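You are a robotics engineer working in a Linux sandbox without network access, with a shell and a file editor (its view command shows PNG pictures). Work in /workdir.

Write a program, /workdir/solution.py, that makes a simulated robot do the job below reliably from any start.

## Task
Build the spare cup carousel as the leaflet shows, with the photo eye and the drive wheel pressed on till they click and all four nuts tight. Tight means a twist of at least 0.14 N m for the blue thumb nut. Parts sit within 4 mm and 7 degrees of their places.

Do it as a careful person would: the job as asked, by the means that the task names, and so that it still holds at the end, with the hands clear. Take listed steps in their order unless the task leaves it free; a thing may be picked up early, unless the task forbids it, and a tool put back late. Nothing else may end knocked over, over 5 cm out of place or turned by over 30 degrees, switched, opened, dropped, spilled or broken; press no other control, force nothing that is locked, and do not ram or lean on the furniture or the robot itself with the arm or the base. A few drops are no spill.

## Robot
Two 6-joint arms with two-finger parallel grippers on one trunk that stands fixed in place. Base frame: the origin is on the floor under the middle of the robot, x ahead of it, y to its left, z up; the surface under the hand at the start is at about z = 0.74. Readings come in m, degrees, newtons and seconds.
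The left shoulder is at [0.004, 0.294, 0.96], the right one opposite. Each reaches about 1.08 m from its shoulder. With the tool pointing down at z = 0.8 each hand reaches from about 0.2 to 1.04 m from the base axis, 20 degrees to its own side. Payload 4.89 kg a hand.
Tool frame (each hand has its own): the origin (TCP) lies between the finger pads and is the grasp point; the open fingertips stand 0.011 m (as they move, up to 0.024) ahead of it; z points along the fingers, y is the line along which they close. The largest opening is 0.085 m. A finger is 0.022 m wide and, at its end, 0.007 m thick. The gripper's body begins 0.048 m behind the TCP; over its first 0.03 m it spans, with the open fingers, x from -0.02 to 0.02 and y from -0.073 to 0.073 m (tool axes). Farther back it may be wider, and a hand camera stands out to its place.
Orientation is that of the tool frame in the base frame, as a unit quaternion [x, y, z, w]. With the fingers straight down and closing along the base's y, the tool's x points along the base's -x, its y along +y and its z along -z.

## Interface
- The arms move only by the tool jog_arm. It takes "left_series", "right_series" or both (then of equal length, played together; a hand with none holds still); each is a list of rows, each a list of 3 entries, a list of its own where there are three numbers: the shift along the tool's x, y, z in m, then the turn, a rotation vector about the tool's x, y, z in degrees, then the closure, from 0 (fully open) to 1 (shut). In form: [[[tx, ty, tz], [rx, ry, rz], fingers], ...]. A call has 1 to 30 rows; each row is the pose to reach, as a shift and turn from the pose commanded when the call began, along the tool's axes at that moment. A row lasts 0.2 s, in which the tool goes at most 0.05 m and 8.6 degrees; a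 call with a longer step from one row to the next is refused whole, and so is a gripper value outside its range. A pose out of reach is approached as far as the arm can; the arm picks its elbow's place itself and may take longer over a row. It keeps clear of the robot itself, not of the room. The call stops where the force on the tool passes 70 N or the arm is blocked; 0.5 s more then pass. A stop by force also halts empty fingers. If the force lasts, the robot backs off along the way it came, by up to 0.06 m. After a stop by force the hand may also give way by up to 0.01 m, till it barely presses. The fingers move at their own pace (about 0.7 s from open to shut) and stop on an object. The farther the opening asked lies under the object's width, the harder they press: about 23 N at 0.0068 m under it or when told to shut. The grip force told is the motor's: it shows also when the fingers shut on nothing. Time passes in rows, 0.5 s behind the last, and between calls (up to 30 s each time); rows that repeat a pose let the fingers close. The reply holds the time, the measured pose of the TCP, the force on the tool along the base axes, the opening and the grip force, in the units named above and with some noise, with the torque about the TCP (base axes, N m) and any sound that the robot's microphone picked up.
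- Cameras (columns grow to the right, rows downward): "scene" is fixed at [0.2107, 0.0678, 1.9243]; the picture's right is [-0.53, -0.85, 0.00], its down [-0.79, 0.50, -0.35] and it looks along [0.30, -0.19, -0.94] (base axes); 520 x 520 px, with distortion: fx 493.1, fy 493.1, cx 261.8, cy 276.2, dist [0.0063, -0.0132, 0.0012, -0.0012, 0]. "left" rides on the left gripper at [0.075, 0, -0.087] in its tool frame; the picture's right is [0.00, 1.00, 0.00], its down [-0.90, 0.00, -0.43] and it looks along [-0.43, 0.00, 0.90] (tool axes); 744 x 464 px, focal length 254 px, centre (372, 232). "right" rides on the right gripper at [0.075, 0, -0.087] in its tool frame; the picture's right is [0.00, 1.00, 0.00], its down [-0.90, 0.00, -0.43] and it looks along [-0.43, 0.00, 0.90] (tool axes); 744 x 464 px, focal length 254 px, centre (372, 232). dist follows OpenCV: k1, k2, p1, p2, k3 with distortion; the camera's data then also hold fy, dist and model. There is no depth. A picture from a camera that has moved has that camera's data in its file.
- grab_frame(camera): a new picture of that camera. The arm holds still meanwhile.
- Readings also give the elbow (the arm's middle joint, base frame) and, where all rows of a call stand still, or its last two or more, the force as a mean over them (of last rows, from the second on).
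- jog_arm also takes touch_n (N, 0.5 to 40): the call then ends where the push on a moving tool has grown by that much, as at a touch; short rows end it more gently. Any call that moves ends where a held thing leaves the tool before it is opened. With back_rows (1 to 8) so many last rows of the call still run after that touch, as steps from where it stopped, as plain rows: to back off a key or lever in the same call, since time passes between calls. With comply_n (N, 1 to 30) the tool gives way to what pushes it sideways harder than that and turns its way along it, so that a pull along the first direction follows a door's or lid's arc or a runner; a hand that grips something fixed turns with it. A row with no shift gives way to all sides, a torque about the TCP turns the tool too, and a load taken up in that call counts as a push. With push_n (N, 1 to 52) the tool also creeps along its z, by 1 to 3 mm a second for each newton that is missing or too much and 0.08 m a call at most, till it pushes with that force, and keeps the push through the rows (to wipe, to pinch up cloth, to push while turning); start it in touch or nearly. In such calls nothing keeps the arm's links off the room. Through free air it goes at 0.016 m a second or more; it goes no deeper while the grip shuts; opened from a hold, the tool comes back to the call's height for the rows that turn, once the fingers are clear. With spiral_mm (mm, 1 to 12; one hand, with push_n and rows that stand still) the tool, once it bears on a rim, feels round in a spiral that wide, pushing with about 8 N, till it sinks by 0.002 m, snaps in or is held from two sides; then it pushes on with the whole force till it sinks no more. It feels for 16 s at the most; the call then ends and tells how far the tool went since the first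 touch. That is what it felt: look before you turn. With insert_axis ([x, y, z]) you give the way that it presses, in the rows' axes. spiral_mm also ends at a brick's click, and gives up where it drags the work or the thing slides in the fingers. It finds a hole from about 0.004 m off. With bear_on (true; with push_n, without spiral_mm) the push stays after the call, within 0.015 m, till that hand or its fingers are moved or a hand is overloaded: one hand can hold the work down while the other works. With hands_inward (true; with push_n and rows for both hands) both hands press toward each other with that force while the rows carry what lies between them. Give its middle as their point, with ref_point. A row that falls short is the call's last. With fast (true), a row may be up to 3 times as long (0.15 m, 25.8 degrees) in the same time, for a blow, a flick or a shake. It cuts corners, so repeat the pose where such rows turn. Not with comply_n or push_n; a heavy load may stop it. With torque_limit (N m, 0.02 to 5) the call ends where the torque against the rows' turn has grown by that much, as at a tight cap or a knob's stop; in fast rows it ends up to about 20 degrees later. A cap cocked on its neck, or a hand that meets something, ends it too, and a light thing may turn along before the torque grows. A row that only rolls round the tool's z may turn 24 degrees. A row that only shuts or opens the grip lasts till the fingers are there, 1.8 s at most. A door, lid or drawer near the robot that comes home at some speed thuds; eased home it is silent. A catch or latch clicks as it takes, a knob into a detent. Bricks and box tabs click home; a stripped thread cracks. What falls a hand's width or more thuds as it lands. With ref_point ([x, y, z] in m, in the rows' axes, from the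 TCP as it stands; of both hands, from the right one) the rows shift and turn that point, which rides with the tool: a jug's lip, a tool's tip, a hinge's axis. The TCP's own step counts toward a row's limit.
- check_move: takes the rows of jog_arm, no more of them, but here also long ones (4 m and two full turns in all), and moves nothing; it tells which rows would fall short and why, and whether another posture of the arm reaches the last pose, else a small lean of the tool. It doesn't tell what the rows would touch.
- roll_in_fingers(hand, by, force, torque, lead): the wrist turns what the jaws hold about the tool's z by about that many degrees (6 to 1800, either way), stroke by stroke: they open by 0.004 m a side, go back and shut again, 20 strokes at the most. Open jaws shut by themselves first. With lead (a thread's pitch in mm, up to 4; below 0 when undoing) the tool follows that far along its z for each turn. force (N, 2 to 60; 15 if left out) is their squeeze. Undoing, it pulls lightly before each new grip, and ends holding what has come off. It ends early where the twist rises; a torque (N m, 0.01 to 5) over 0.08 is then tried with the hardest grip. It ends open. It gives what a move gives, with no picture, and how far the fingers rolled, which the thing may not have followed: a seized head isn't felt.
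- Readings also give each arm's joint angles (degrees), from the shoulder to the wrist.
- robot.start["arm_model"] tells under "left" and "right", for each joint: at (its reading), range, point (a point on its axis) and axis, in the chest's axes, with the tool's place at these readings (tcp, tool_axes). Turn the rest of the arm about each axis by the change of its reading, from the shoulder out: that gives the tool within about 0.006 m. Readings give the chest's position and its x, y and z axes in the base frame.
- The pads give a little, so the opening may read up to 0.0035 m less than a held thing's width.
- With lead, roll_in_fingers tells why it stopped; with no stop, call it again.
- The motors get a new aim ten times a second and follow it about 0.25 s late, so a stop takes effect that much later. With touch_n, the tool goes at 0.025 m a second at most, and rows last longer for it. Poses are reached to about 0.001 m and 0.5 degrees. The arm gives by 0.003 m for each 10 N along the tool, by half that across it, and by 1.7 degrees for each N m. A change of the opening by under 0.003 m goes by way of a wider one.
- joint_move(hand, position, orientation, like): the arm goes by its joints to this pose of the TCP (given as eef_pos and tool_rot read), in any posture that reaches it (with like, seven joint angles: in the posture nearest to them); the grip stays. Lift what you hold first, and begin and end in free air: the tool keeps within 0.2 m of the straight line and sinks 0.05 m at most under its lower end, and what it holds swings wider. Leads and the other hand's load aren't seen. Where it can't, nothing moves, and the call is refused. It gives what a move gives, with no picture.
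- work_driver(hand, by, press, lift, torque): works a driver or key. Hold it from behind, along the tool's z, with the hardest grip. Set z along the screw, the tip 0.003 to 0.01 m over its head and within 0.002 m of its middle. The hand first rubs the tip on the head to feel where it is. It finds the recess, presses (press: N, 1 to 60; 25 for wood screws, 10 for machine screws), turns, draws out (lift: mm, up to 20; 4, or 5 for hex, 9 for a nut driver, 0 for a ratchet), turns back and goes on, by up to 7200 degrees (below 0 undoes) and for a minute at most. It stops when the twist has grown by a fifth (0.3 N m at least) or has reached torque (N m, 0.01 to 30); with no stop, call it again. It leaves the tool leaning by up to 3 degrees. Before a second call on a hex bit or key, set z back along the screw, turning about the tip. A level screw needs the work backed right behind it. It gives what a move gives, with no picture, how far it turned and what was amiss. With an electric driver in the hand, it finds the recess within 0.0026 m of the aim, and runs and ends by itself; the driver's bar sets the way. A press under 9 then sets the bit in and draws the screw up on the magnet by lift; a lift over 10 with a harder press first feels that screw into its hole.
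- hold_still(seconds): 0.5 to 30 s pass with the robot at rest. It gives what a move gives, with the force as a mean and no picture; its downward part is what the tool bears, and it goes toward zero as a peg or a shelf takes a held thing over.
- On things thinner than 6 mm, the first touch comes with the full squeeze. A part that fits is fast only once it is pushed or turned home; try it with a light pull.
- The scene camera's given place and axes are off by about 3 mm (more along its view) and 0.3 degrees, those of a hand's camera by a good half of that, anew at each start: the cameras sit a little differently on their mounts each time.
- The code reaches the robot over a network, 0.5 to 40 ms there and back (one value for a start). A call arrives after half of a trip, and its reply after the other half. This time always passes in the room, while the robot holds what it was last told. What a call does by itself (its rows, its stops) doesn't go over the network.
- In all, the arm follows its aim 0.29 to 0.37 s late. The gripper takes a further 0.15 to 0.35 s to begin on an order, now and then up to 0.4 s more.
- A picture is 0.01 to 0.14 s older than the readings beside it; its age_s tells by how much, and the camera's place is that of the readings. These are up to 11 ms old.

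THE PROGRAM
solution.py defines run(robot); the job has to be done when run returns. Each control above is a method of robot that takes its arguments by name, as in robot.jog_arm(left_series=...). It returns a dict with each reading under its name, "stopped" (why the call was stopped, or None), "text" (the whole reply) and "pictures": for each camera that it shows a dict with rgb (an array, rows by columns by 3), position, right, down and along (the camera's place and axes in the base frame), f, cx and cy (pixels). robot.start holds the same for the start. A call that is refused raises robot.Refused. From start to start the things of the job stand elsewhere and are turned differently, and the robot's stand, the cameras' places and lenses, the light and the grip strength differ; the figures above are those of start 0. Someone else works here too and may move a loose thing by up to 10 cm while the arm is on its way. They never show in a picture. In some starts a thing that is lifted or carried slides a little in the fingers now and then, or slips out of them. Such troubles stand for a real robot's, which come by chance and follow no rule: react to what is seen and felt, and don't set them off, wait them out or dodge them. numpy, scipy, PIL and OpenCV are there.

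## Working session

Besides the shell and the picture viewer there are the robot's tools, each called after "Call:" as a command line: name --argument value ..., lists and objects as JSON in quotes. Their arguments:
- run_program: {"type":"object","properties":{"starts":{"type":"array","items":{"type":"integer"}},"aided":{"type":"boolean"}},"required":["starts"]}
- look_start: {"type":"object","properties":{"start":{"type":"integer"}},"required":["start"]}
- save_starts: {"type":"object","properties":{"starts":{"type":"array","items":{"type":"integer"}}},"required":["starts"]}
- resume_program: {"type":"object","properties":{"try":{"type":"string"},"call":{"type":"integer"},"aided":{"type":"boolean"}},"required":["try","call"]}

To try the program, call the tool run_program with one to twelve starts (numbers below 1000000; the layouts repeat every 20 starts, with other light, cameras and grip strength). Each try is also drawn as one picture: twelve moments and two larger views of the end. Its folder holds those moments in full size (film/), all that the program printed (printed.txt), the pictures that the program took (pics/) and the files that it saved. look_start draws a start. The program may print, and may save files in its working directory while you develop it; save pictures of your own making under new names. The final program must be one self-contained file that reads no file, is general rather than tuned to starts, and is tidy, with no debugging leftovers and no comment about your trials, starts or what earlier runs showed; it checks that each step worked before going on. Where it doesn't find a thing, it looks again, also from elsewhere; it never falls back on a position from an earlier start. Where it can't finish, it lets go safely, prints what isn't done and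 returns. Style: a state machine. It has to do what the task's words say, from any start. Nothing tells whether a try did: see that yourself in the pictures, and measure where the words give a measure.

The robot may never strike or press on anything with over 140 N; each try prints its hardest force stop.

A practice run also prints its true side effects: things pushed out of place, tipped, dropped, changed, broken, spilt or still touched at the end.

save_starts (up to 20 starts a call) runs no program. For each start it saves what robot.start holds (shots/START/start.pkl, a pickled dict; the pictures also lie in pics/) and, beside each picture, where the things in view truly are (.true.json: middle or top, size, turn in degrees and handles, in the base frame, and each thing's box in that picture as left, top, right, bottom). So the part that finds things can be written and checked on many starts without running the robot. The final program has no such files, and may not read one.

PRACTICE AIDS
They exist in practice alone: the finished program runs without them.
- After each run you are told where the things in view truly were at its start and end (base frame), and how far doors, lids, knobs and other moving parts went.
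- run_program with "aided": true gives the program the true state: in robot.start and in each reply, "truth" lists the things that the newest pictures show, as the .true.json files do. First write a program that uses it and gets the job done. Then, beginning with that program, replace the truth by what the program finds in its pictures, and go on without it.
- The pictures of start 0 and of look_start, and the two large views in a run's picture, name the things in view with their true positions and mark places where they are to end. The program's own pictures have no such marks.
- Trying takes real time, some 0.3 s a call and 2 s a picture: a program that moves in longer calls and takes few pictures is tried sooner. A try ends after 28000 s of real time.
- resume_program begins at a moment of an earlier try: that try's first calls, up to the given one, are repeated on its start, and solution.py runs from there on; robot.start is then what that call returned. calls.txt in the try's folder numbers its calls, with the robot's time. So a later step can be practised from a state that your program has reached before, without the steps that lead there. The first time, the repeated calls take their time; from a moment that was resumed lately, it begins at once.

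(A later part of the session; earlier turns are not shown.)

```bash
cd /workdir && cat src/f_bench.py src/e_find.py
```

```text
# ---------------------------------------------------------------- the bench

FIXTURES = np.vstack([
    round_shape(PLATE_R, PLATE_Z), columns(SOCKETS, SOCKET_R, SOCKET_Z),
    columns(box_corners((-0.012, 0.012), FRAME_AT[1] + np.array([-0.024, 0, 0.024]), (0,)), 0.013, FRAME_Z),
    round_shape(0.014, SHOULDER_Z), round_shape(0.0097, SPINDLE_Z), round_shape(0.0045, PIN_Z),
    round_shape(5.0, BENCH_Z), columns(box_corners((0,), (-5.66, 5.66), (0,)), 5.0, BENCH_Z + 0.08)])
RACK_SLOT = np.vstack([columns(PANE_LINE[::2], 0.02, 0.0), columns(PANE_LINE[3:-3], 0.008, RACK_WALL_Z - RACK_Z)])


class Bench:
    """What is known of the bench and of the parts on it."""

    def __init__(self, base, leaflet):
        self.base = base
        self.leaflet = leaflet
        self.rack = np.zeros((0, 4))
        self.loose = []
        self.fitted = []
        self.upset = set()

    @property
    def deck(self):
        """The deck, once it is fitted."""
        return next((thing for thing in self.fitted if thing.kind is DECK), None)

    def all_of(self, kind):
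        return [thing for thing in self.loose if thing.kind is kind]

    def count_fitted(self, kind):
        return sum(thing.kind is kind for thing in self.fitted)

    def missing(self):
        """The kinds of which a part is neither fitted nor on the map."""
        return [kind for kind in SMALL_KINDS + LARGE_KINDS
                if len(self.all_of(kind)) + self.count_fitted(kind) < kind.count]

    def obstacles(self, without=None):
        things = [thing.columns() for thing in self.loose + self.fitted if thing is not without]
        return np.vstack([moved(FIXTURES, self.base), self.rack] + things)

    def clearance(self, bodies, obstacles):
        """The least distance of bodies (x, y, z, round radius, flat radius) from the obstacles."""
        level = np.linalg.norm(bodies[:, None, :2] - obstacles[:, :2], axis=2) - obstacles[:, 3] - bodies[:, 4:]
        above = bodies[:, 2:3] - obstacles[:, 2]
        gaps = np.hypot(np.maximum(level, 0), np.maximum(above, 0)) + np.minimum(np.maximum(level, above), 0)
        behind, across, along = (self.leaflet.inverse() @ bodies[:, :3]).T
        outside = np.maximum([-behind, np.abs(across) - LEAFLET_HALF_W, along - LEAFLET_LENGTH], 0)
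        leaflet = np.linalg.norm(outside, axis=0) - bodies[:, 4] - 0.008
        return float((np.minimum(gaps.min(1), leaflet) - bodies[:, 3]).min())

    def lift_needed(self, bodies, obstacles, beside, beneath):
        """How far the bodies must be raised to keep these distances from what is beside and beneath them."""
        radii = bodies[:, 3:4]
        level = np.hypot(bodies[:, :1] - obstacles[:, 0], bodies[:, 1:2] - obstacles[:, 1])
        level = np.maximum(level - obstacles[:, 3] - bodies[:, 4:] - beside, 0)
        lifts = obstacles[:, 2] + beneath + np.sqrt(np.maximum(radii ** 2 - level ** 2, 0)) - bodies[:, 2:3]
        behind, across, along = (self.leaflet.inverse() @ bodies[:, :3]).T
        reach = bodies[:, 3] + bodies[:, 4] + beside + 0.006
        over_leaflet = np.minimum((behind + reach) / -self.leaflet.R[2, 0],
                                  (LEAFLET_LENGTH + reach - along) / self.leaflet.R[2, 2])
        return float(max(lifts[level <= radii].max(),
                         over_leaflet[np.abs(across) < LEAFLET_HALF_W + reach].max(initial=-np.inf)))

    def inset(self, point):
        """How far a point lies within the edges of the bench."""
        local = self.base.inverse() @ point
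        return min(min(value - low, high - value) for value, (low, high) in zip(local, BENCH_SPAN))

    def floor_seen(self, view, pixel, height):
        """The height of the surface under a thing whose point so high over its foot shows at the pixel."""
        discs = [(thing.pose.p + UP * top, radius) for kind, top, radius in
                 ((RING, RING_H, RING_R[1]), (DECK, DECK_H, DECK_R))
                 for thing in self.loose + self.fitted if thing.kind is kind]
        for centre, radius in discs + [(self.base.p + UP * PLATE_Z, PLATE_R)]:
            if apart(view.ground(pixel, centre[2] + height), centre) < radius:
                return centre[2]
        point = view.ground(pixel, BENCH_Z + height)
        near, far = self.leaflet.inverse() @ np.array([view.camera.p, point])
        if near[0] < 0 < far[0] and abs(np.interp(0, [near[0], far[0]], [near[1], far[1]])) < LEAFLET_HALF_W:
            return None
        return BENCH_Z if self.inset(point) > 0 else None

    def spot_large(self, view, kind):
        if kind is PANE:
            sheet = box_corners((0,), (-LEAFLET_HALF_W - 0.01, LEAFLET_HALF_W + 0.01), (-0.01, LEAFLET_LENGTH + 0.01))
            blanks = [self.leaflet @ sheet] + [thing.corners(0.01) for thing in self.fitted]
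            return spot_panes(view, self.base, view.hull_mask(*map(view.project, blanks)))
        thing = spot_deck(view, self.base) if kind is DECK else spot_ring(view, self.base)
        return [thing] if thing else []

    def note(self, view, held=None, large=()):
        """Takes in the loose parts that a picture shows, all small ones and the large ones asked for."""
        masks = colour_masks(view)
        for thing in self.fitted + [held]:
            if thing and thing.kind.colour:
                masks[thing.kind.colour] &= ~view.hull_mask(view.project(thing.corners(0.003)))
        sightings = spot_small(view, masks, self.floor_seen, self.upset)
        for kind in large:
            sightings += self.spot_large(view, kind)
        seen = [self.merge(view, thing) for thing in sightings if self.count_fitted(thing.kind) < thing.kind.count]
        for kind in {thing.kind for thing in seen}:
            fresh = [thing for thing in seen if thing.kind is kind]
            unseen = [thing for thing in self.all_of(kind) if thing not in seen]
            unseen.sort(key=lambda old: (not view.lookup(view.free, old.pose.p)[1],
                                         min(apart(old.pose.p, new.pose.p) for new in fresh)))
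            known = len(self.all_of(kind)) + self.count_fitted(kind) + (held is not None and held.kind is kind)
            for thing in unseen[:max(known - kind.count, 0)]:
                self.loose.remove(thing)
        return seen

    def merge(self, view, sighting):
        """Puts a sighting on the map and gives the map's entry for it."""
        kind = sighting.kind
        for thing in self.all_of(kind):
            distance = apart(thing.middle, sighting.middle)
            if sighting.doubtful and not thing.doubtful and distance < 0.008:
                sighting = fit_small([view], kind, [thing.pose]) or thing
            if distance < 0.018 or kind.count == 1:
                better = sighting.share > thing.share if kind is PANE else sighting.blur < 1.3 * thing.blur
                if better or (distance > 8 * sighting.blur and kind is not PANE):
                    thing.adopt(sighting)
                return thing
        self.loose.append(sighting)
        return sighting

    def note_rack(self):
        """Puts the rack on the map, by the panes that stand in it."""
        panes = [pane for pane in self.all_of(PANE) if pane.pose.p[2] < RACK_WALL_Z]
        if len(panes) * len(RACK_SLOT) > len(self.rack):
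            self.rack = np.vstack([moved(RACK_SLOT, pane.pose) for pane in panes])

    def turn_deck(self, pose):
        """Gives the fitted deck this pose, and moves what it carries along with it."""
        deck = self.deck
        change = pose @ deck.pose.inverse()
        for thing in self.loose + self.fitted:
            if thing.pose.p[2] > deck.pose.p[2] + DECK_H / 2 and thing.kind is not EYE:
                thing.pose = change @ thing.pose
        deck.pose = pose

    def free_spots(self, thing):
        """Spots on the bench with room for a thing and the hand, those near the base first."""
        margin = thing.kind.radius + 0.03
        xs, ys = (np.arange(low + margin, high - margin, 0.03) for low, high in BENCH_SPAN)
        obstacles = self.obstacles(without=thing)
        obstacles = obstacles[obstacles[:, 2] > BENCH_Z + 0.003]
        spots = [spot for spot in self.base @ box_corners(xs, ys, (BENCH_Z,))
                 if self.clearance(np.array([[*spot, 0.0, margin], [*(spot + UP * 0.12), 0.0, 0.1]]), obstacles) > 0]
        return sorted(spots, key=lambda spot: apart(spot, self.base.p) + apart(spot, thing.pose.p))

# ---------------------------------------------------------------- finding things

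def bench_gains(view, base, known):
    """Gains that give the bench its proper colour and brightness."""
    xs, ys = (np.arange(low + 0.02, high - 0.02, 0.006) for low, high in BENCH_SPAN)
    grid = np.stack(np.broadcast_arrays(xs[:, None], ys[None, :], BENCH_Z), -1)
    colours, seen = view.lookup(view.raw, base @ grid)
    colours = colours[seen & (np.hypot(grid[..., 0], grid[..., 1]) > PLATE_R)].astype(float)
    colours = colours[(colours[:, 1] > 70) & (colours[:, 1] < 250)]
    if known is None:
        greenness = colours[:, 1] / (colours[:, 0] + colours[:, 2] + 1)
        low, high = np.percentile(greenness, [55, 85])
        return BENCH_COLOUR / np.median(colours[(greenness >= low) & (greenness <= high)], 0)
    shares = unit(colours * known)
    bench = colours[np.linalg.norm(shares - unit(BENCH_COLOUR), axis=1) < 0.03]
    return BENCH_COLOUR / np.median(bench, 0) if len(bench) > 400 else known


def colour_masks(view):
    smooth = cv2.GaussianBlur(view.rgb, (0, 0), 0.7)
    hue, saturation, value = cv2.split(cv2.cvtColor(smooth / 255, cv2.COLOR_RGB2HSV))
    chroma = saturation * value * 255
    masks = {"yellow": (hue > 34) & (hue < 72) & (saturation > 0.40) & (chroma > 20),
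             "red": ((hue < 30) | (hue > 335)) & (saturation > 0.25) & (chroma > 28),
             "blue": (hue > 195) & (hue < 250) & (saturation > 0.27) & (chroma > 20),
             "teal": (hue > 135) & (hue < 180) & (saturation > 0.2) & (chroma > 14)}
    return {name: mask & view.free for name, mask in masks.items()}


def blobs(mask):
    """The hulls of the mask's patches."""
    closed = cv2.morphologyEx(mask.astype(np.uint8), cv2.MORPH_CLOSE, np.ones((3, 3)))
    contours = cv2.findContours(closed, cv2.RETR_EXTERNAL, cv2.CHAIN_APPROX_SIMPLE)[0]
    return [cv2.convexHull(contour)[:, 0] for contour in contours if cv2.contourArea(contour) > 16]


def footprint(view, hull, z):
    """The middle, the short and long side, and the long side's heading of a patch at height z."""
    points = view.ground(hull, z)[:, :2].astype(np.float32)
    middle, sides, angle = cv2.minAreaRect(points * 1000)
    return at_height(np.array(middle) / 1000, z), min(sides) / 1000, max(sides) / 1000, \
        angle + 90 * (sides[1] > sides[0])


def motor_end(view, pose):
    """The motor's pose turned so that the shaft is at its proper end; None if that can't be told."""
    def greyness(x):
        patch = box_corners(x + np.linspace(-0.003, 0.003, 5), np.linspace(-0.005, 0.005, 7), (MOTOR_H + 0.001,))
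        colours = view.lookup(view.rgb, pose @ patch)[0]
        return float(np.mean((colours[:, 0] + 5) / (colours[:, 1] + 5)))

    lead = greyness(SHAFT_AT + 0.002) - greyness(-SHAFT_AT - 0.002) + greyness(0.025) - greyness(-0.025)
    if abs(lead) < 0.03:
        return None
    return Pose.flat(pose.p, pose.yaw + 180 * (lead < 0))


def fit_small(views, kind, guesses):
    """A small part near one of the guesses, or None."""
    shifts = box_corners(*[np.arange(-7.0, 8.0) * views[0].pixel_size(guesses[0].p)] * 2, (0.0,))
    guess = likeliest(views, kind.outline, guesses, shifts)
    turnable = kind.period > 0 or 45 < guess.lean < 135
    pose, share = fit_flat(views, kind.outline, guess, turnable, reaches=(3, 2, 1.5), least=5)
    if kind is MOTOR and share > 0.45:
        pose = motor_end(views[0], pose)
    return Thing(kind, pose, views[0].pixel_size(pose.p), share) if pose and share > 0.45 else None


def top_shows(view, thing):
    """How well a picture bears out which end is the top: a roller's ball glitters, and the eye's lens is black."""
    if thing.kind is ROLLER:
        ball = box_corners((0.0,), np.linspace(-0.006, 0.006, 9), np.linspace(0.031, 0.037, 5))
        return view.lookup(view.channel("grey"), thing.pose @ ball)[0].std()
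    slope = unit(view.camera.p - thing.middle) @ thing.pose.R[:, 2]
    circles = np.array([0.001, 0.007])[:, None, None] * heading(np.arange(12) * 30.0) + UP * EYE.height * (slope > 0)
    middle, rim = view.sample("red", view.project(thing.pose @ circles)).mean(1)
    return slope ** 3 * np.sign(0.22 * rim - middle)


def fit_tumbled(views, kind, foot):
    """A small part that stands, lies on its side or is upside down near this point of the surface, or None."""
    body = {ROLLER: 0.014, NUT: 0.009}.get(kind, kind.height / 2)
    lying = [kind.resting(foot + (kind.height / 2 - body) * heading(yaw), yaw, 90.0) for yaw in np.arange(0.0, 360, 12)]
    postures = [[Pose(foot)], lying] + [[kind.resting(foot, 0.0, 180.0)]] * (kind is NUT)
    things = [fit_small(views, kind, guesses) for guesses in postures]
    thing = max(filter(None, things), key=lambda thing: thing.share, default=None)
    if not thing or kind is NUT or (kind is ROLLER and not thing.lean):
        return thing
    flipped = fit_small(views, kind, [thing.pose @ Pose(UP * 2 * body, turn("y", 180.0))])
    return max(filter(None, (thing, flipped)), key=lambda end: sum(top_shows(view, end) for view in views))


def spot_small(view, masks, floor_seen, upset):
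    """The small parts in a picture.  floor_seen tells the height that one rests at; the upset kinds may have fallen."""
    found = []
    for kind in SMALL_KINDS:
        middle = {ROLLER: 0.014, BEARING: 0.014, MOTOR: 0.010}.get(kind, 0.007)
        size = 0.039 if kind is BEARING else kind.width
        tumbles = kind in upset & TUMBLERS
        for hull in blobs(masks[kind.colour]):
            floor = floor_seen(view, (hull.min(0) + hull.max(0)) / 2, middle)
            if floor is None:
                continue
            centre, short, long, angle = footprint(view, hull, floor + middle)
            slant = apart(centre, view.camera.p) / (view.camera.p[2] - centre[2])
            slack = 0.02 * slant * (kind is MOTOR) + 0.008 * tumbles
            least = 0.3 * size if kind is ROLLER else 0.75 * size - 0.005 * tumbles
            if (slant > 1.6 or not least < short < 1.3 * size + slack
                    or not 0.75 * size < long < 2.5 * kind.radius + slant * kind.height + 0.012 * tumbles):
                continue
            foot = at_height(centre, floor)
            thing = (fit_tumbled([view], kind, foot) if tumbles
                     else fit_small([view], kind, [Pose.flat(foot, angle * (kind is MOTOR))]))
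            if thing:
                found.append(replace(thing, doubtful=tumbles))
    return found


def neutral_image(view):
    """1 where the picture is grey or white, 0 where it is as green as the bench."""
    red, green, blue = cv2.split(cv2.GaussianBlur(view.rgb, (0, 0), 1.0))
    return np.clip(1.2 - 12 * (np.abs(green - (red + blue) / 2) + 0.5 * np.abs(red - blue)) / (green + 20), 0, 1)


def best_disc(view, base, image, z, bands, step):
    """Where round bands (inner radius, outer radius, weight) of an image add up best."""
    xs = np.arange(base.p[0] - 0.4, base.p[0] + 0.6, step)
    ys = np.arange(base.p[1] - 0.8, base.p[1] + 0.8, step)
    laid, seen = view.from_above(image, xs, ys, z)
    half = int(max(outer for _, outer, _ in bands) / step) + 1
    radii = np.hypot(*np.mgrid[-half:half + 1, -half:half + 1]) * step
    score = np.zeros_like(laid)
    for inner, outer, weight in bands:
        kernel = ((radii >= inner) & (radii < outer)).astype(np.float32)
        kernel /= kernel.sum()
        cover = cv2.filter2D(seen.astype(np.float32), -1, kernel)
        mean = cv2.filter2D(laid * seen, -1, kernel) / np.maximum(cover, 1e-3)
        score += np.where(cover > 0.5, weight * mean, -9)
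    i, j = np.unravel_index(score.argmax(), score.shape)
    return np.array([xs[i], ys[j], z]), float(score[i, j])


def darkest_turn(view, centre, points, period, step):
    """The turn about the centre that lays the points on the darkest pixels."""
    yaws = np.arange(0.0, period, step)
    grey, seen = view.lookup(view.channel("grey"), centre + np.stack([points @ turn("z", a).T for a in yaws]))
    grey = np.where(seen, grey - np.mean(grey[seen]), 0.0)
    return float(yaws[grey.sum(1).argmin()])


def fit_ring(view, centre):
    spots = (STUDS[:, None] + 0.0015 * heading(np.arange(6) * 60.0)).reshape(-1, 3) + UP * RING_H
    pose, _ = fit_flat([view], lambda eye: ring_outline(eye)[:2], Pose.flat(centre), reaches=(6, 3), least=5)
    guess = Pose.flat(pose.p, darkest_turn(view, pose.p, spots, 90.0, 1.0))
    pose, share = fit_flat([view], ring_outline, guess, True, reaches=(3, 2, 1.5), least=4)
    return Thing(RING, pose, view.pixel_size(pose.p), share) if share > 0.5 else None


def spot_ring(view, base):
    bright = np.clip((view.channel("grey") - 70) / 30, 0, 1)
    bands = ((0, 0.016, -0.6), (0.028, 0.054, 1.0), (0.066, 0.075, -0.6))
    centre, score = best_disc(view, base, neutral_image(view) * bright, BENCH_Z + RING_H, bands, 0.002)
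    return fit_ring(view, at_height(centre, BENCH_Z)) if score > 0.3 else None


def fit_deck(view, guess, sweep, nuts=0):
    """The deck near the guess and turned from it by sweep at the most, or None."""
    pose, _ = fit_flat([view], deck_circles, guess, reaches=(8, 4, 2), least=6)
    pose = likeliest([view], partial(deck_marks, nuts=nuts),
                          [Pose.flat(pose.p, guess.yaw + yaw) for yaw in np.arange(-sweep, sweep, 0.5)])
    pose, share = fit_flat([view], partial(deck_outline, nuts=nuts), pose, True, reaches=(2.5, 1.5), least=6)
    return Thing(DECK, pose, view.pixel_size(pose.p), share) if share > 0.4 else None


def fit_loose_deck(view, centre):
    """The deck near the centre, its turn told by its dark rail, or None."""
    rail = np.vstack([r * heading(np.linspace(-90, 90, 181)) for r in (0.124, 0.128)]) + UP * (DECK_H + 0.012)
    guess = Pose.flat(centre, darkest_turn(view, centre, rail, 360.0, 1.0))
    centre = fit_flat([view], deck_circles, guess, reaches=(8, 4, 2), least=6)[0].p
    return fit_deck(view, Pose.flat(centre, darkest_turn(view, centre, rail, 360.0, 1.0)), 3.0)


def spot_deck(view, base):
    grey = view.channel("grey")
    image = neutral_image(view) * np.clip((grey - 45) / 25, 0, 1) * np.clip((190 - grey) / 25, 0, 1)
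    plate = base @ (PLATE_R * heading(np.arange(0.0, 360, 10)) + UP * PLATE_Z)
    image = image * ~view.hull_mask(view.project(plate))
    bands = ((0.03, 0.105, 1.0), (0.105, 0.134, 0.3), (0.142, 0.16, -0.8))
    centre, score = best_disc(view, base, image.astype(np.float32), BENCH_Z + DECK_H, bands, 0.004)
    if score < 0.6:
        return None
    return fit_loose_deck(view, at_height(centre, BENCH_Z))


def pane_axis(pose):
    return pose @ [-PANE_R, 0.0, 0.0]


def slid(pose, sweep):
    """The poses of a pane that is slid along its arc, by sweep at the most."""
    axis = Pose(np.array([-PANE_R, 0.0, 0.0]))
    return [pose @ axis @ Pose.flat([0, 0, 0], angle) @ axis.inverse() for angle in np.arange(-sweep, sweep, 0.4)]


def fit_pane(view, guess, sweep, least):
    """Lays an arc on a pane's top edge and slides it along till the ends fit too."""
    pose, _ = fit_flat([view], pane_top, guess, reaches=(5, 3, 2), least=5)
    pose = likeliest([view], pane_outline, slid(pose, sweep))
    pose, share = fit_flat([view], pane_outline, pose, True, reaches=(2, 1.5), least=5)
    return Thing(PANE, pose, view.pixel_size(pose.p + UP * PANE_H), share) if share > least else None


def spot_panes(view, base, blank):
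    """The panes that stand on the bench, by their pale top edges; the blank pixels are left out."""
    step, yaws = 0.0015, np.arange(0.0, 360.0, 6.0)
    xs, ys = (centre + np.arange(low, high, step) for centre, (low, high) in zip(base.p, BENCH_SPAN))
    pale, seen = view.from_above(view.channel("pale") * ~blank, xs, ys, RACK_Z + PANE_H)
    ridges = cv2.morphologyEx(pale, cv2.MORPH_TOPHAT, cv2.getStructuringElement(cv2.MORPH_ELLIPSE, (5, 5)))
    ridges = np.clip(ridges / 20, 0, 1) * seen
    half = int(0.065 / step)
    scores = []
    for yaw in yaws:
        kernel = np.zeros((2 * half + 1, 2 * half + 1), np.float32)
        for across, weight in ((0.0, 1.0), (-0.006, -0.5), (0.006, -0.5)):
            cells = np.round((PANE_LINE + [across, 0, 0]) @ turn("z", yaw).T / step).astype(int) + half
            kernel[cells[:, 0], cells[:, 1]] = weight / len(cells)
        scores.append(cv2.filter2D(ridges, -1, kernel, borderType=cv2.BORDER_CONSTANT))
    best, turned = np.max(scores, 0), np.argmax(scores, 0)
    found = []
    for _ in range(4 * PANE.count):
        i, j = np.unravel_index(best.argmax(), best.shape)
        if best[i, j] < 0.45:
            break
        best[np.hypot((xs - xs[i])[:, None], (ys - ys[j])[None, :]) < 0.025] = 0
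        pane = fit_pane(view, Pose.flat([xs[i], ys[j], RACK_Z], yaws[turned[i, j]]), 20.0, 0.6)
        if pane and all(apart(pane_axis(pane.pose), pane_axis(other.pose)) > 0.015 for other in found):
            found.append(pane)
    return found


def spot_leaflet(views, base):
    """The leaflet's pose (the middle of its lower edge, x behind it, z up along it) and its score."""
    slope = np.array([np.sin(np.radians(LEAFLET_LEAN)), 0, np.cos(np.radians(LEAFLET_LEAN))])
    across = np.linspace(-1, 1, 15)[:, None] * [0, LEAFLET_HALF_W - 0.006, 0]
    sides = np.array([[0, -1, 0], [0, 1, 0]])[:, None]
    rising = np.linspace(0.01, 0.12, 6)[:, None] * slope
    paper = np.vstack([across + 0.005 * slope, *(rising + sides * (LEAFLET_HALF_W - 0.005))])
    bench = np.vstack([across - [0.008, 0, 0], *(rising + sides * (LEAFLET_HALF_W + 0.012))])
    origins = base @ box_corners(np.arange(0.16, 0.36, 0.004), np.arange(-0.25, 0.25, 0.006), (BENCH_Z,))
    images = [(np.clip((view.channel("pale") - 120) / 50, 0, 1), neutral_image(view)) for view in views]
    best = (None, 0.0)
    for yaw in base.yaw + np.arange(-18.0, 18.1, 3.0):
        score = 0.0
        for view, pair in zip(views, images):
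            on, off = (view.lookup(image, origins[:, None] + points @ turn("z", yaw).T)
                       for image, points in zip(pair, (paper, bench)))
            score = score + ((on[0] - off[0]) * on[1] * off[1]).mean(1)
        if score.max() > best[1]:
            best = (Pose(origins[score.argmax()], turn("z", yaw) @ turn("y", LEAFLET_LEAN)), float(score.max()))
    return best


def refit(view, thing):
    """A large part near where it was last seen, or None."""
    if thing.kind is PANE:
        return fit_pane(view, thing.pose, 3.0, 0.3)
    if thing.kind is DECK:
        return fit_loose_deck(view, thing.pose.p)
    return fit_ring(view, thing.pose.p)


def fit_held(view, load):
    """A held part's pose in the tool's frame, and the share of its outline that fits.

    The height of a small part in the fingers doesn't show well, so it is taken to be as it was gripped.
    """
    kind, held, pad = load.kind, view.tool @ load.pose, view.tool @ [0.0, 0.0, 0.015]
    outline, reaches = kind.outline, (6, 3, 1.5)

    def pose_of(values):
        swing = Rotation.from_rotvec(view.tool.R @ values[3:], degrees=True).as_matrix()
        return Pose(pad + values[:3] + swing @ (held.p - pad), swing @ held.R)

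    if kind is DECK:
        held = (fit_deck(view, held, 12.0) or Thing(kind, held)).pose
    if kind is PANE:
        outline, reaches = whole_pane, (2.5, 2, 1.5)
        held = likeliest([view], pane_top, [held.shifted(held.R[:, 0] * x) for x in np.arange(-0.002, 0.002, 0.0004)])
        held = likeliest([view], pane_outline, slid(held, 3.0))
        swings = box_corners(np.arange(-2.0, 2.1, 0.25), np.arange(-3.0, 3.1, 0.5), (0.0,))
        held = likeliest([view], outline, [pose_of(np.array([0, 0, 0, *swing])) for swing in swings])
    turnable = 2.0 if kind.period else 0.02
    spread = [0.003, 0.003, 0.00003, 0.02, 0.02, turnable] if kind.colour else [0.003, 0.003, 0.002, 2.0, 3.0, turnable]
    fit = fit_outline([view], outline, pose_of, np.zeros(6), spread, reaches, least=5)
    return view.tool.inverse() @ pose_of(fit.values), fit.share
```

```bash
cd /workdir && cat src/d_parts.py src/h_plan.py src/z_run.py
```

```text
# ---------------------------------------------------------------- the parts

STUDS = STUD_CIRCLE * heading(45.0 + np.arange(4) * 90.0)


def roller_outline(eye):
    if np.hypot(eye[0], eye[1]) > 1.6 * eye[2]:
        return cylinder_outline(eye, 0.0116, 0.0, 0.0285, "yellow")
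    collar = arc([0, 0, 0.0286], 0.0104, 36, "yellow", -1)
    foot, shoulder, *sides = cylinder_outline(eye, 0.012, 0.0005, 0.027, "yellow")
    if np.hypot(eye[0], eye[1]) < 0.2 * eye[2]:
        return [foot, shoulder, collar]
    return [foot, bevelled(only(collar, facing(collar, eye) > 0), -1)] + sides


def bearing_outline(eye):
    return [arc([0, 0, 0.014], 0.0197, 48, "blue", 1), arc([0, 0, 0.014], 0.0137, 36, "blue", -1)]


def eye_outline(eye):
    edges = cylinder_outline(eye, 0.0092, 0.0005, 0.013, "red")
    if eye[2] > 0.0135:
        edges.append(arc([0, 0, 0.0135], 0.004, 20, "red", -1))
    return edges


def wheel_outline(eye):
    return cylinder_outline(eye, 0.0198, 0.001, 0.013, "red") + [arc([0, 0, 0.014], 0.0152, 40, "red", -1)]


def nut_outline(eye):
    edges = [beside(edge, eye, *other) for one, other in ((NUT_BODY, NUT_COLLAR), (NUT_COLLAR, NUT_BODY))
             for edge in cylinder_outline(eye, *one, "navy")]
    if not 0 < eye[2] < 0.014:
        edges.append(arc([0, 0, 0.014 * (eye[2] > 0)], 0.0033, 10, "blue", -1))
    return edges


def motor_outline(eye):
    """The motor's x runs along its length, from the shaft to the label."""
    corners = np.array([[1, -1, 0], [1, 1, 0], [-1, 1, 0], [-1, -1, 0]]) * (*MOTOR_HALF, 0)
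    edges = []
    for k in range(4):
        a, b, out = corners[k], corners[(k + 1) % 4], heading(90.0 * k)
        seen = (eye - a) @ out > 0
        z = UP * (0.0005 if seen else MOTOR_H - 0.0005)
        for channel, sign in (("grey", 0), ("teal", 1)):
            edges.append(segment(a + z, b + z, out, 10 + 6 * (k % 2), channel, sign))
    return edges


def deck_circles(eye):
    """The edges of the deck that tell where its middle is.  Its x points to the middle of its rail."""
    rim = arc(UP * DECK_H, DECK_R - 0.0004, 40, "grey", 0, 95, 265)
    rail = arc(UP * DECK_H, RAIL_R[0], 50, "grey", 1, -86, 86)
    boss = arc(UP * BOSS_H, BOSS_R, 30, "grey", 1)
    return [only(rim, facing(rim, eye) < -0.01), only(rail, facing(rail, eye) < -0.01),
            only(boss, facing(boss, eye) < 0), arc(UP * BOSS_H, BORE_R, 20, "grey", -1)]


def stud_outline(eye):
    top = STUD_H - DECK_H - RING_H
    return cylinder_outline(eye, STUD_R, 0.0, top - 0.0007, "dark", 14) + [arc(UP * top, 0.0023, 12, "grey", 1)]


def deck_marks(eye, nuts=0):
    """The edges that tell how the deck is turned: the rail's posts, the studs and the nuts on them."""
    edges = []
    for k, stud in enumerate(STUDS):
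        edges += outline_at(nut_outline if k < nuts else stud_outline, Pose(stud + UP * (DECK_H + RING_H)), eye)
    for angle in (-90.0, -30.0, 30.0, 90.0):
        for side in (-1, 1):
            out = heading(angle + side * 90.0)
            inner, outer = (r * heading(angle) + POST_HALF_T * out for r in RAIL_R)
            if angle * side < 90:
                edges.append(segment(inner + UP * POST_H, outer + UP * POST_H, out, 5, "grey", 1))
                continue
            seen = (eye - inner) @ out > 0
            corner = outer if seen == ((eye - inner) @ heading(angle) < 0) else inner
            level = UP * (DECK_H if seen else POST_H)
            edges += [segment(inner + level, outer + level, out, 8, "dark", 1),
                      segment(corner + UP * DECK_H, corner + UP * POST_H, out, 8, "dark", 1)]
    return edges


def deck_outline(eye, nuts=0):
    return deck_circles(eye) + deck_marks(eye, nuts)


def ring_outline(eye):
    outer = arc(UP * RING_H, RING_R[1], 60, "pale", 1)
    inner = arc(UP * RING_H, RING_R[0], 36, "pale", -1)
    holes = [arc(stud + UP * RING_H, 0.0035, 12, "grey", -1) for stud in STUDS]
    return [only(outer, facing(outer, eye) < 0), only(inner, facing(inner, eye) > 0)] + holes


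def pane_top(eye):
    """A pane's origin is under its middle, and its x points out of its convex side."""
    return [arc([-PANE_R, 0, PANE_H], PANE_R + side * PANE_HALF_T, 36, "pale", side,
                1 - PANE_HALF_ARC, PANE_HALF_ARC - 1) for side in (-1, 1)]


def pane_ends(eye):
    """An end shows as a pale upright strip, or else as the end of the pale top."""
    edges = []
    for end in (-1, 1):
        radial, out = heading(end * PANE_HALF_ARC), heading(end * (PANE_HALF_ARC + 90))
        middle = PANE_R * (radial - heading(0.0))
        inner, outer = middle - PANE_HALF_T * radial, middle + PANE_HALF_T * radial
        facing_eye, count = (eye - middle) @ out, int(np.clip(apart(eye, middle) / 0.004, 2, 14))
        if facing_eye > 0:
            edges += [segment(corner + UP * 0.02, corner + UP * PANE_H, corner - middle, count, "pale", 1)
                      for corner in (inner, outer)]
        else:
            corner = outer if (eye - middle) @ radial > 0 else inner
            edges.append(segment(corner + UP * 0.02, corner + UP * PANE_H, out, count, "grey", 0))
        if facing_eye < 0.04:
            edges.append(segment(inner + UP * PANE_H, outer + UP * PANE_H, out, 8, "pale", 1))
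    return edges


def pane_outline(eye):
    return pane_top(eye) + pane_ends(eye)


def pane_foot(eye):
    """The foot shows through the pane as a pale band, on the side toward the eye."""
    ends = np.sign(eye[1]) * np.array([-3.0, PANE_HALF_ARC - 1])
    return [arc([-PANE_R, 0, 0], PANE_R + side * PANE_HALF_T, 30, "grey", side, *ends) for side in (-1, 1)]


def whole_pane(eye):
    return pane_outline(eye) + pane_foot(eye)


def columns(points, radius, top):
    """Upright cylinders as rows of x, y, z of the top, radius."""
    points = np.atleast_2d(points)
    return np.column_stack([points[:, :2], np.full(len(points), top), np.full(len(points), radius)])


def moved(shape, pose):
    return np.column_stack([pose @ shape[:, :3], shape[:, 3:]])


def round_shape(radius, top):
    return columns(np.zeros(3), radius, top)


PANE_LINE = PANE_R * (heading(np.linspace(-1, 1, 21) * (PANE_HALF_ARC - 0.8)) - heading(0.0))


@dataclass(eq=False)
class Kind:
    """A sort of part.

    gap is how high over its foot the fingertips end when they hold it, and period the turn after
    which it looks the same (0 if it is round).  It is held at hold_at, with one of the tool's yaws.
    A part with a length can be held by its ends too.
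    """
    name: str
    count: int
    outline: callable
    shape: np.ndarray
    width: float
    gap: float
    colour: str = None
    period: float = 0.0
    yaws: tuple = (0.0,)
    hold_at: tuple = (0.0, 0.0)
    length: float = 0.0

    @property
    def height(self):
        return float(self.shape[:, 2].max())

    @property
    def radius(self):
        return float((np.hypot(self.shape[:, 0], self.shape[:, 1]) + self.shape[:, 3]).max())

    @property
    def hover(self):
        """How far above its grip the hand looks at the part."""
        return self.height - self.gap + (0.02 if self.colour or self is PANE else 0.045)

    def span(self, grip):
        """The part's width between the fingers; grip is the tool's pose in the part's frame."""
        return self.length if self.length and abs(grip.R[0, 1]) > 0.7 else self.width

    def opening(self, grip):
        """How far the fingers open to take the part or to leave it."""
        return self.span(grip) + (0.012 if self is PANE else 0.018)

    def grip(self, yaw, tilt):
        """The pose of the tool that holds the part, in the part's frame.

        Tilts from 45 on are for a part that lies on its side at one end of its way at least.
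        """
        inset = 0.015 if self is PANE else 0.005
        cos, sin = np.abs(heading(tilt)[:2])
        along, across = inset * cos + 0.011 * sin, inset * sin + 0.011 * cos
        if abs(tilt) < 45:
            point = at_height(self.hold_at, self.gap + along)
        else:
            height = np.interp(abs(tilt), [45, 135], [along + 0.001, self.height - along - 0.001])
            point = UP * height - heading(yaw) * np.sign(tilt) * max(across + 0.001 - self.width / 2, 0)
        pad = tool_pose(point, yaw, tilt)
        return pad.shifted((inset - tip_reach(self.span(pad))) * pad.R[:, 2])

    def resting(self, point, yaw, lean=0.0):
        """The part's pose when it rests at the point: upright, on its side (lean 90) or upside down (180)."""
        axes = turn("z", yaw) @ turn("y", lean)
        return Pose(point + (UP * (self.width if lean == 90 else self.height) - axes[:, 2] * self.height) / 2, axes)

    def turns(self, pose):
        """The poses in which the part looks the same as in this one."""
        return [Pose(pose.p, pose.R @ turn("z", yaw)) for yaw in np.arange(0.0, 360.0, self.period or 15.0)]


ROLLER = Kind("ball roller", 6, roller_outline, round_shape(0.012, 0.040), 0.024, 0.018, "yellow")
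BEARING = Kind("bearing", 1, bearing_outline, round_shape(0.0235, 0.014), 0.047, 0.0025, "blue")
EYE = Kind("photo eye", 1, eye_outline, round_shape(0.0093, 0.0135), 0.0185, 0.0025, "red")
WHEEL = Kind("drive wheel", 1, wheel_outline, round_shape(0.020, 0.014), 0.040, 0.0025, "red")
NUT = Kind("thumb nut", 4, nut_outline, round_shape(0.0108, 0.014), 0.021, 0.003, "blue")
MOTOR = Kind("gear motor", 1, motor_outline, np.vstack([
    columns(box_corners((-0.012, 0, 0.012), (0,), (0,)), 0.018, MOTOR_H),
    columns(box_corners((-0.025, 0.025), (-0.013, 0.013), (0,)), 0.006, MOTOR_H),
    columns([SHAFT_AT, 0, 0], 0.003, SHAFT_H)]),
    0.036, 0.0115, "teal", 360.0, (0.0, 180.0, 90.0, -90.0), length=2 * MOTOR_HALF[0])
DECK = Kind("deck", 1, deck_outline, np.vstack([
    round_shape(DECK_R, DECK_H), round_shape(BOSS_R, BOSS_H), columns(STUDS, 0.003, STUD_H),
    columns(PANE_R * heading(np.linspace(-90, 90, 46)), 0.007, RAIL_H)]),
    0.044, DECK_H + 0.002, period=360.0, yaws=(90.0, -90.0))
RING = Kind("hub ring", 1, ring_outline, round_shape(RING_R[1], RING_H), 0.039, 0.003,
            period=90.0, yaws=(90.0, -90.0), hold_at=(0.0392, 0.0))
PANE = Kind("drum pane", 3, pane_outline, columns(PANE_LINE, 0.0035, PANE_H), 0.004, PANE_H - 0.034,
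            period=360.0, yaws=(90.0, -90.0))
SMALL_KINDS = (ROLLER, BEARING, EYE, MOTOR, WHEEL, NUT)
LARGE_KINDS = (DECK, RING, PANE)
TUMBLERS = {ROLLER, EYE, NUT}


@dataclass(eq=False)
class Thing:
    """A part where it was last seen, how large a pixel was there and what share of its outline showed.

    It is doubtful if it may have tumbled and hasn't been looked at from all sides since.
    """
    kind: Kind
    pose: Pose
    blur: float = 0.0
    share: float = 0.0
    doubtful: bool = False

    @property
    def lean(self):
        """0 if it stands, 90 if it lies and 180 if it is upside down."""
        return 90.0 * round(self.pose.lean / 90)

    @property
    def middle(self):
        return self.pose @ (UP * self.kind.height / 2)

    @property
    def foot(self):
        """The point of the surface under its middle."""
        return self.middle - UP * (self.kind.width if self.lean == 90 else self.kind.height) / 2

    @property
    def top(self):
        """Where the fingertips can press on it."""
        spots = {MOTOR: (0.005, 0, MOTOR_H), DECK: (-0.07, 0, DECK_H), RING: (*RING.hold_at, RING_H)}
        return self.pose @ spots[self.kind] if self.kind in spots else 2 * self.middle - self.foot

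    def adopt(self, sighting):
        vars(self).update(vars(sighting))

    def columns(self):
        if self.lean == 0:
            return moved(self.kind.shape, self.pose)
        radius = self.kind.radius
        return columns(self.middle, np.hypot(radius, self.kind.height / 2), self.middle[2] + radius)

    def bodies(self):
        """Its underside, as rows of x, y, z, round radius and flat radius."""
        if self.pose.lean < 10:
            return np.insert(moved(self.kind.shape * [1, 1, 0, 1], self.pose), 3, 0.0, axis=1)
        return np.array([[*self.middle, np.hypot(self.kind.radius, self.kind.height / 2), 0.0]])

    def corners(self, margin):
        """Points whose hull covers it."""
        shape = self.kind.shape
        rims = shape[:, None, :3] + (shape[:, None, 3:] + margin) * heading(np.arange(0.0, 360.0, 20.0))
        rims = rims.reshape(-1, 3)
        return self.pose @ np.vstack([rims + UP * margin, rims * [1, 1, 0] - UP * margin])



# ---------------------------------------------------------------- choosing a grip

TILTS = (0.0, 12.0, -12.0, 24.0, -24.0, 36.0, -36.0)

# An arm takes a part from the pose source to the pose target; grip is the tool's pose on the part.
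Move = namedtuple("Move", "cost arm grip source target")


def grip_cost(bench, obstacles, arm, kind, pose, grip):
    """How awkward a grip on a part that has this pose is; infinite if it can't be taken."""
    tool = pose @ grip
    if abs(tool.R[2, 1]) > 0.05 or tool.R[2, 2] > -0.69:
        return np.inf
    if not (arm.reaches(tool) and arm.reaches(tool.raised(kind.hover), -0.012 * (kind is PANE))):
        return np.inf
    bodies = arm.bodies(tool, kind.opening(grip))
    tall = obstacles[obstacles[:, 2] > (bodies[:, 2] - bodies[:, 3]).min() - 0.0005]
    room = bench.clearance(bodies, tall) if len(tall) else 0.05
    if room < 0.001:
        return np.inf
    spare, roll, _ = arm.linkage.solve(tool)
    return 0.008 / min(room, 0.03) + (roll / 200) ** 2 + 0.5 * (spare < 0.015)


def best_turn(bench, obstacles, arm, kind, pose, grip):
    """The least cost of gripping a part that has this pose, and the like pose that it goes with."""
    return min(((grip_cost(bench, obstacles, arm, kind, turned, grip), turned) for turned in kind.turns(pose)),
               key=lambda option: option[0])


def plan_move(bench, arms, thing, target, tilts=TILTS):
    """The best way for one of the arms to take a thing to the target; None if there is none."""
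    kind, obstacles = thing.kind, bench.obstacles(without=thing)
    leans = thing.lean, Thing(kind, target).lean
    best = Move(np.inf, None, None, None, None)
    for tilt in tilts if leans[0] == leans[1] else (0.0,):
        for order, arm in enumerate(arms):
            for yaw in kind.yaws:
                for slant in {np.mean(leans), -np.mean(leans)}:
                    grip = kind.grip(yaw, slant + tilt)
                    cost = abs(tilt) / 10 + 0.7 * order + 3.0 * (kind.span(grip) > kind.width)
                    if cost < best.cost:
                        pick_cost, source = best_turn(bench, obstacles, arm, kind, thing.pose, grip)
                        cost += pick_cost
                    if cost < best.cost:
                        place_cost, turned = best_turn(bench, obstacles, arm, kind, target, grip)
                        cost += place_cost
                    if cost < best.cost:
                        best = Move(cost, arm, grip, source, turned)
    return best if best.arm else None


def run(robot):
    job = Job(robot)
    job.run(job.locate)
```

```bash
cd /workdir && cat src/g_arm.py
```

```text
# ---------------------------------------------------------------- the arms

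FULL_OPENING = 0.085
ROLL_LIMIT = 166.0

# Ways from one spot to another: how far they go aside, at what share of the way they get there,
# and whether the wrist turns early (1), midway (0) or late (-1).
DETOURS = [(0.0, 0.0, 0)] + [(aside, inset, early) for aside in (0.0, 0.04, -0.04, 0.08, -0.08, 0.14, -0.14, 0.2, -0.2)
                             for inset in (0.33, 0.08) for early in (0, 1, -1)]


@lru_cache(maxsize=8)
def hand_spheres(opening):
    """Spheres (x, y, z, radius in the tool's axes) that cover the gripper and its camera."""
    half, tip = opening / 2, tip_reach(opening)
    spheres = [(0, 0, -0.088, 0.040), (0, 0, -0.125, 0.043), (0, 0, -0.16, 0.044), (0, 0, -0.20, 0.046),
               (0, 0, -0.242, 0.055), (0.080, 0, -0.099, 0.023), (0.055, 0, -0.116, 0.02),
               (-0.036, 0, -0.096, 0.023), (-0.036, 0, -0.116, 0.023)]
    for side in (-1, 1):
        for x in (-1, 0, 1):
            spheres += [(x * 0.0075, side * (half + 0.0037), tip - 0.004, 0.004),
                        (x * 0.007, side * (half + 0.0045), tip - 0.012, 0.005),
                        (x * 0.006, side * (half + 0.006), tip - 0.022, 0.0065),
                        (x * 0.005, side * (half + 0.008), tip - 0.033, 0.009)]
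        for x in (-1, 1):
            spheres += [(x * 0.006, side * (half + 0.015), tip - 0.048, 0.014),
                        (x * 0.006, side * (0.036 + 0.5 * half), -0.05, 0.015),
                        (x * 0.006, side * (0.042 + 0.35 * half), -0.072, 0.016)]
    return np.array(spheres)


class Linkage:
    """Where an arm's wrist and forearm are for a pose of its tool."""

    def __init__(self, model, chest):
        points = chest @ model["point"]
        axes = np.array(model["axis"]) @ chest.R.T
        side, tcp = axes[1], chest @ model["tcp"]
        self.root = at_height(points[0], points[1][2])
        self.offset = (points[6] - points[0]) @ side
        self.upper = np.linalg.norm(np.cross(points[3] - points[1], side))
        self.fore = np.linalg.norm(np.cross(points[4] - points[3], side))
        self.wrist = abs((points[6] - points[4]) @ axes[5])
        self.hand = abs((tcp - points[5]) @ chest.R @ np.array(model["tool_axes"])[2])

    def solve(self, tool):
        """The reach to spare, the last joint's angle, and spheres that cover wrist and forearm."""
        along = tool.R[:, 2]
        centre = tool.p - self.hand * along
        radial = max(apart(centre, self.root), 0.2)
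        swing = bearing_of(centre - self.root) - np.degrees(np.arcsin(self.offset / radial))
        side = heading(swing + 90.0)
        ahead = unit(np.cross(along, side))
        roll = np.degrees(np.arctan2(np.cross(tool.R[:, 0], ahead) @ -along, -ahead @ tool.R[:, 0]))
        inner = centre - self.wrist * ahead
        end = inner - self.offset * side
        span = np.linalg.norm(end - self.root)
        spare = min(self.upper + self.fore - 0.008 - span, span - 0.16)
        chord = (end - self.root) / span
        bend = np.arccos(np.clip((self.fore ** 2 + span ** 2 - self.upper ** 2) / (2 * self.fore * span), -1, 1))
        to_elbow = -np.cos(bend) * chord + np.sin(bend) * np.cross(chord, side)
        centres = [inner, (inner + end) / 2] + [end + to_elbow * s for s in (0, 0.06, 0.12, 0.2, 0.28)]
        return spare, roll, np.column_stack([centres, np.full(len(centres), 0.052)])

    def free_yaw(self, tool):
        """The tool's yaw, counted so that the last joint never passes its stop between two poses."""
        roll = self.solve(tool)[1]
        return wrap(tool_yaw(tool) - roll) + roll


class Arm:
    """One arm with its gripper and its camera.  Its load is a Thing posed in the tool's frame."""

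    def __init__(self, link, name):
        self.link = link
        self.name = name
        start = link.reply
        chest = Pose(np.array(start["chest position"]), np.array(start["chest axes"]).T)
        self.linkage = Linkage(start["arm_model"][name], chest)
        self.closure = float(np.clip(1 - self.opening / FULL_OPENING, 0, 1))
        self.park = tool_pose([0.40, np.sign(self.linkage.root[1]) * 0.52, 1.05])
        self.mount = np.zeros(7)
        self.gains = None
        self.base = None
        self.load = None

    def reading(self, what):
        return self.link.reply[f"{self.name}_{what}"]

    @property
    def tool(self):
        return Pose(np.array(self.reading("eef_pos")), Rotation.from_quat(self.reading("tool_rot")).as_matrix())

    @property
    def opening(self):
        return self.reading("grip_width")

    @property
    def force(self):
        return np.array(self.reading("ft_force"))

    @property
    def held(self):
        """The load, posed in the base frame."""
        return self.load and Thing(self.load.kind, self.tool @ self.load.pose)

    def grips(self, load):
        return abs(self.opening - load.kind.span(load.pose.inverse())) < 0.003

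    def view_of(self, reply):
        return View(reply["pictures"][self.name], self.tool, self.opening, self.mount)

    def take_picture(self):
        return self.view_of(self.link.call("grab_frame", camera=self.name))

    def reaches(self, tool, slack=0.0):
        spare, roll, _ = self.linkage.solve(tool)
        return spare >= -slack and abs(roll) <= ROLL_LIMIT + 500 * max(slack, 0)

    def within_reach(self, tool):
        """The pose, drawn toward the shoulder as far as it has to be."""
        inward = unit(at_height(self.linkage.root - tool.p, 0.0))
        for _ in range(40):
            if self.linkage.solve(tool)[0] >= 0:
                break
            tool = tool.shifted(0.005 * inward)
        return tool

    def bodies(self, tool, opening, load=None):
        """What may run into something, as rows of x, y, z, round radius and flat radius."""
        spheres = np.vstack([moved(hand_spheres(opening), tool), self.linkage.solve(tool)[2]])
        bodies = np.column_stack([spheres, np.zeros(len(spheres))])
        return np.vstack([bodies, Thing(load.kind, tool @ load.pose).bodies()]) if load else bodies

    def play(self, poses, **options):
        """Moves the tool through the poses, one a row; gives the reason if it was stopped."""
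        while poses:
            here, rows = self.tool.inverse(), []
            for pose in poses[:30]:
                step = here @ pose
                rotation = Rotation.from_matrix(step.R).as_rotvec(degrees=True)
                if np.linalg.norm(rotation) > 160 and rows:
                    break
                rows.append([step.p.tolist(), rotation.tolist(), self.closure])
            poses = poses[len(rows):]
            stopped = self.link.call("jog_arm", **{f"{self.name}_series": rows}, **options)["stopped"]
            if self.load and not self.grips(self.load):
                raise Failure(f"the {self.load.kind.name} slipped out of the fingers")
            if stopped:
                return stopped
        return None

    def line(self, start, goal, step):
        """Poses on the straight way from start to goal, turning the way the wrist allows."""
        yaws = [self.linkage.free_yaw(pose) for pose in (start, goal)]
        tilts = [tool_tilt(pose) for pose in (start, goal)]
        angle = np.hypot(yaws[1] - yaws[0], tilts[1] - tilts[0])
        count = int(max(np.linalg.norm(goal.p - start.p) / step, angle / 7.0)) + 1
        shares = np.arange(1, count) / count
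        return [tool_pose(start.p + s * (goal.p - start.p), np.interp(s, [0, 1], yaws),
                          np.interp(s, [0, 1], tilts)) for s in shares] + [goal]

    def move(self, goal, step=0.02, rest=0, **options):
        return self.play(self.line(self.tool, goal, step) + [goal] * rest, **options)

    def settle(self, goal, tolerance):
        """Takes out what is left of the way to the goal."""
        for _ in range(2):
            if np.linalg.norm(goal.p - self.tool.p) < tolerance and angle_between(self.tool, goal) < 0.4:
                break
            if self.move(goal, 0.005, rest=1):
                raise Failure(f"the {self.name} hand was stopped")

    def over_ground(self, track, bench, obstacles):
        """The track at the least heights at which it is clear; None if these are out of reach."""
        points = np.array([pose.p for pose in track])
        yaws = np.array([tool_yaw(pose) for pose in track])
        gone = np.cumsum([0, *np.linalg.norm(np.diff(points[:, :2], axis=0), axis=1) + np.abs(wrap(np.diff(yaws))) / 1000])
        care = np.clip(np.minimum(gone, gone[-1] - gone) / 0.04, 0, 1)
        kind = self.load and self.load.kind
        beside, beneath = (0.008, np.clip(kind.height - kind.gap + 0.003, 0.012, 0.025)) if kind else (0.016, 0.016)
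        lifts = np.array([bench.lift_needed(self.bodies(pose, self.opening, self.load), obstacles, margin, beneath)
                          for pose, margin in zip(track, np.interp(care, [0, 1], [-0.003, beside]))])
        heights = points[:, 2] + (lifts if kind else np.maximum(lifts, 0))
        heights = grey_closing(maximum_filter1d(heights, 3), 7, mode="nearest")
        for end in (0, -1):
            near = np.abs(gone - gone[end]) < 0.03
            heights[near] = np.maximum(heights[near], points[end, 2])
        way = [Pose(at_height(pose.p, height), pose.R) for pose, height in zip(track, heights)]
        return way if all(self.reaches(pose, 0.006) for pose in way) else None

    def toil(self, way, bench, obstacles):
        """The time that a way takes, counted for more where the load would fall far or on an edge."""
        if not self.load:
            return len(way)
        feet = np.array([pose @ self.load.pose.p for pose in way])
        to_edges = np.abs(np.linalg.norm(feet[:, None, :2] - obstacles[:, :2], axis=2) - obstacles[:, 3]).min(1)
        to_edges = np.minimum(to_edges, [bench.inset(foot) - 0.03 for foot in feet]) - self.load.kind.radius
        return np.sum(1 + ((feet[:, 2] - BENCH_Z) / 0.04) ** 2 + 8 * np.clip(1.25 - to_edges / 0.012, 0, 1))

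    def route(self, goal, bench):
        """The way to the goal.  A load is kept low, and is taken round things rather than over them."""
        start, obstacles = self.tool, bench.obstacles()
        step, span = 0.015 if self.load else 0.03, goal.p - start.p
        if not self.load and apart(start.p, goal.p) > 0.03:
            obstacles = np.vstack([obstacles, moved(round_shape(5.0, BENCH_Z + ROLLER.height), bench.base)])
        best, least = None, np.inf
        for aside, inset, early in DETOURS:
            shift = aside * heading(bearing_of(span) + 90)
            corners = [Pose(start.p + share * span + shift, pose.R) for share, pose in
                       ((inset, goal if early > 0 else start), (1 - inset, start if early < 0 else goal))]
            stations = [start] + corners * (inset > 0) + [goal]
            track = [start] + [pose for a, b in zip(stations, stations[1:]) for pose in self.line(a, b, step)]
            way = len(track) * (1.5 if self.load else 1) < least and self.over_ground(track, bench, obstacles)
            if way:
                way = [start] + way[:1] + way + way[-1:] + [goal]
                way = [pose for a, b in zip(way, way[1:]) for pose in self.line(a, b, 1.4 * step)]
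                toil = self.toil(way, bench, obstacles)
                if toil < least:
                    best, least = way, toil
            if best and (not self.load or apart(start.p, goal.p) < 0.05):
                break
        if not best:
            raise Failure(f"the {self.name} arm has no clear way")
        return best

    def travel(self, goal, bench):
        stopped = self.play(self.route(goal, bench))
        if stopped:
            raise Failure(f"the {self.name} arm was stopped on its way: {stopped}")

    def vantage(self, tool, bench):
        """The pose, raised till it is clear of everything and drawn in till it is within reach."""
        for _ in range(3):
            tool = self.within_reach(tool)
            tool = tool.raised(max(bench.lift_needed(self.bodies(tool, self.opening), bench.obstacles(), 0.002, 0.01), 0))
        return tool

    def set_opening(self, opening):
        self.closure = float(np.clip(1 - opening / FULL_OPENING, 0, 1))
        return self.play([self.tool] * 2)

    def stroke(self, tips, force, bench):
        """Sets the shut fingertips on something and draws them along, pressing; tips are their poses."""
        tools = [pose.raised(tip_reach(0.0)) for pose in tips]
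        self.set_opening(0.0)
        self.travel(tools[0].raised(0.01), bench)
        self.move(tools[0].raised(-0.004), 0.002, touch_n=3)
        self.push_down(force)
        self.play([tool.raised(self.tool.p[2] - tools[0].p[2]) for tool in tools], push_n=force)
        self.move(self.tool.raised(0.006), 0.001)
        self.move(self.within_reach(self.tool.raised(0.055)), 0.01)

    def push_down(self, force, spiral=None):
        """Presses straight down with the force, if asked feeling for a hole within spiral mm."""
        options = {"push_n": force}
        if spiral:
            options.update(spiral_mm=spiral, insert_axis=(-UP @ self.tool.R).tolist())
        return self.play([self.tool] * (3 if spiral else 10), **options)


class Link:
    """The robot's controls, with its latest reply."""

    def __init__(self, robot):
        self.robot = robot
        self.reply = robot.start
        self.clicked = False

    def call(self, control, **arguments):
        try:
            reply = getattr(self.robot, control)(**arguments)
        except self.robot.Refused as refusal:
            raise Failure(f"{control} was refused: {refusal}") from refusal
        self.reply = {**self.reply, **reply}
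        heard = [line for line in reply["text"].splitlines() if line.startswith("heard")]
        self.clicked |= any("snap" in line or "click" in line for line in heard)
        return reply
```

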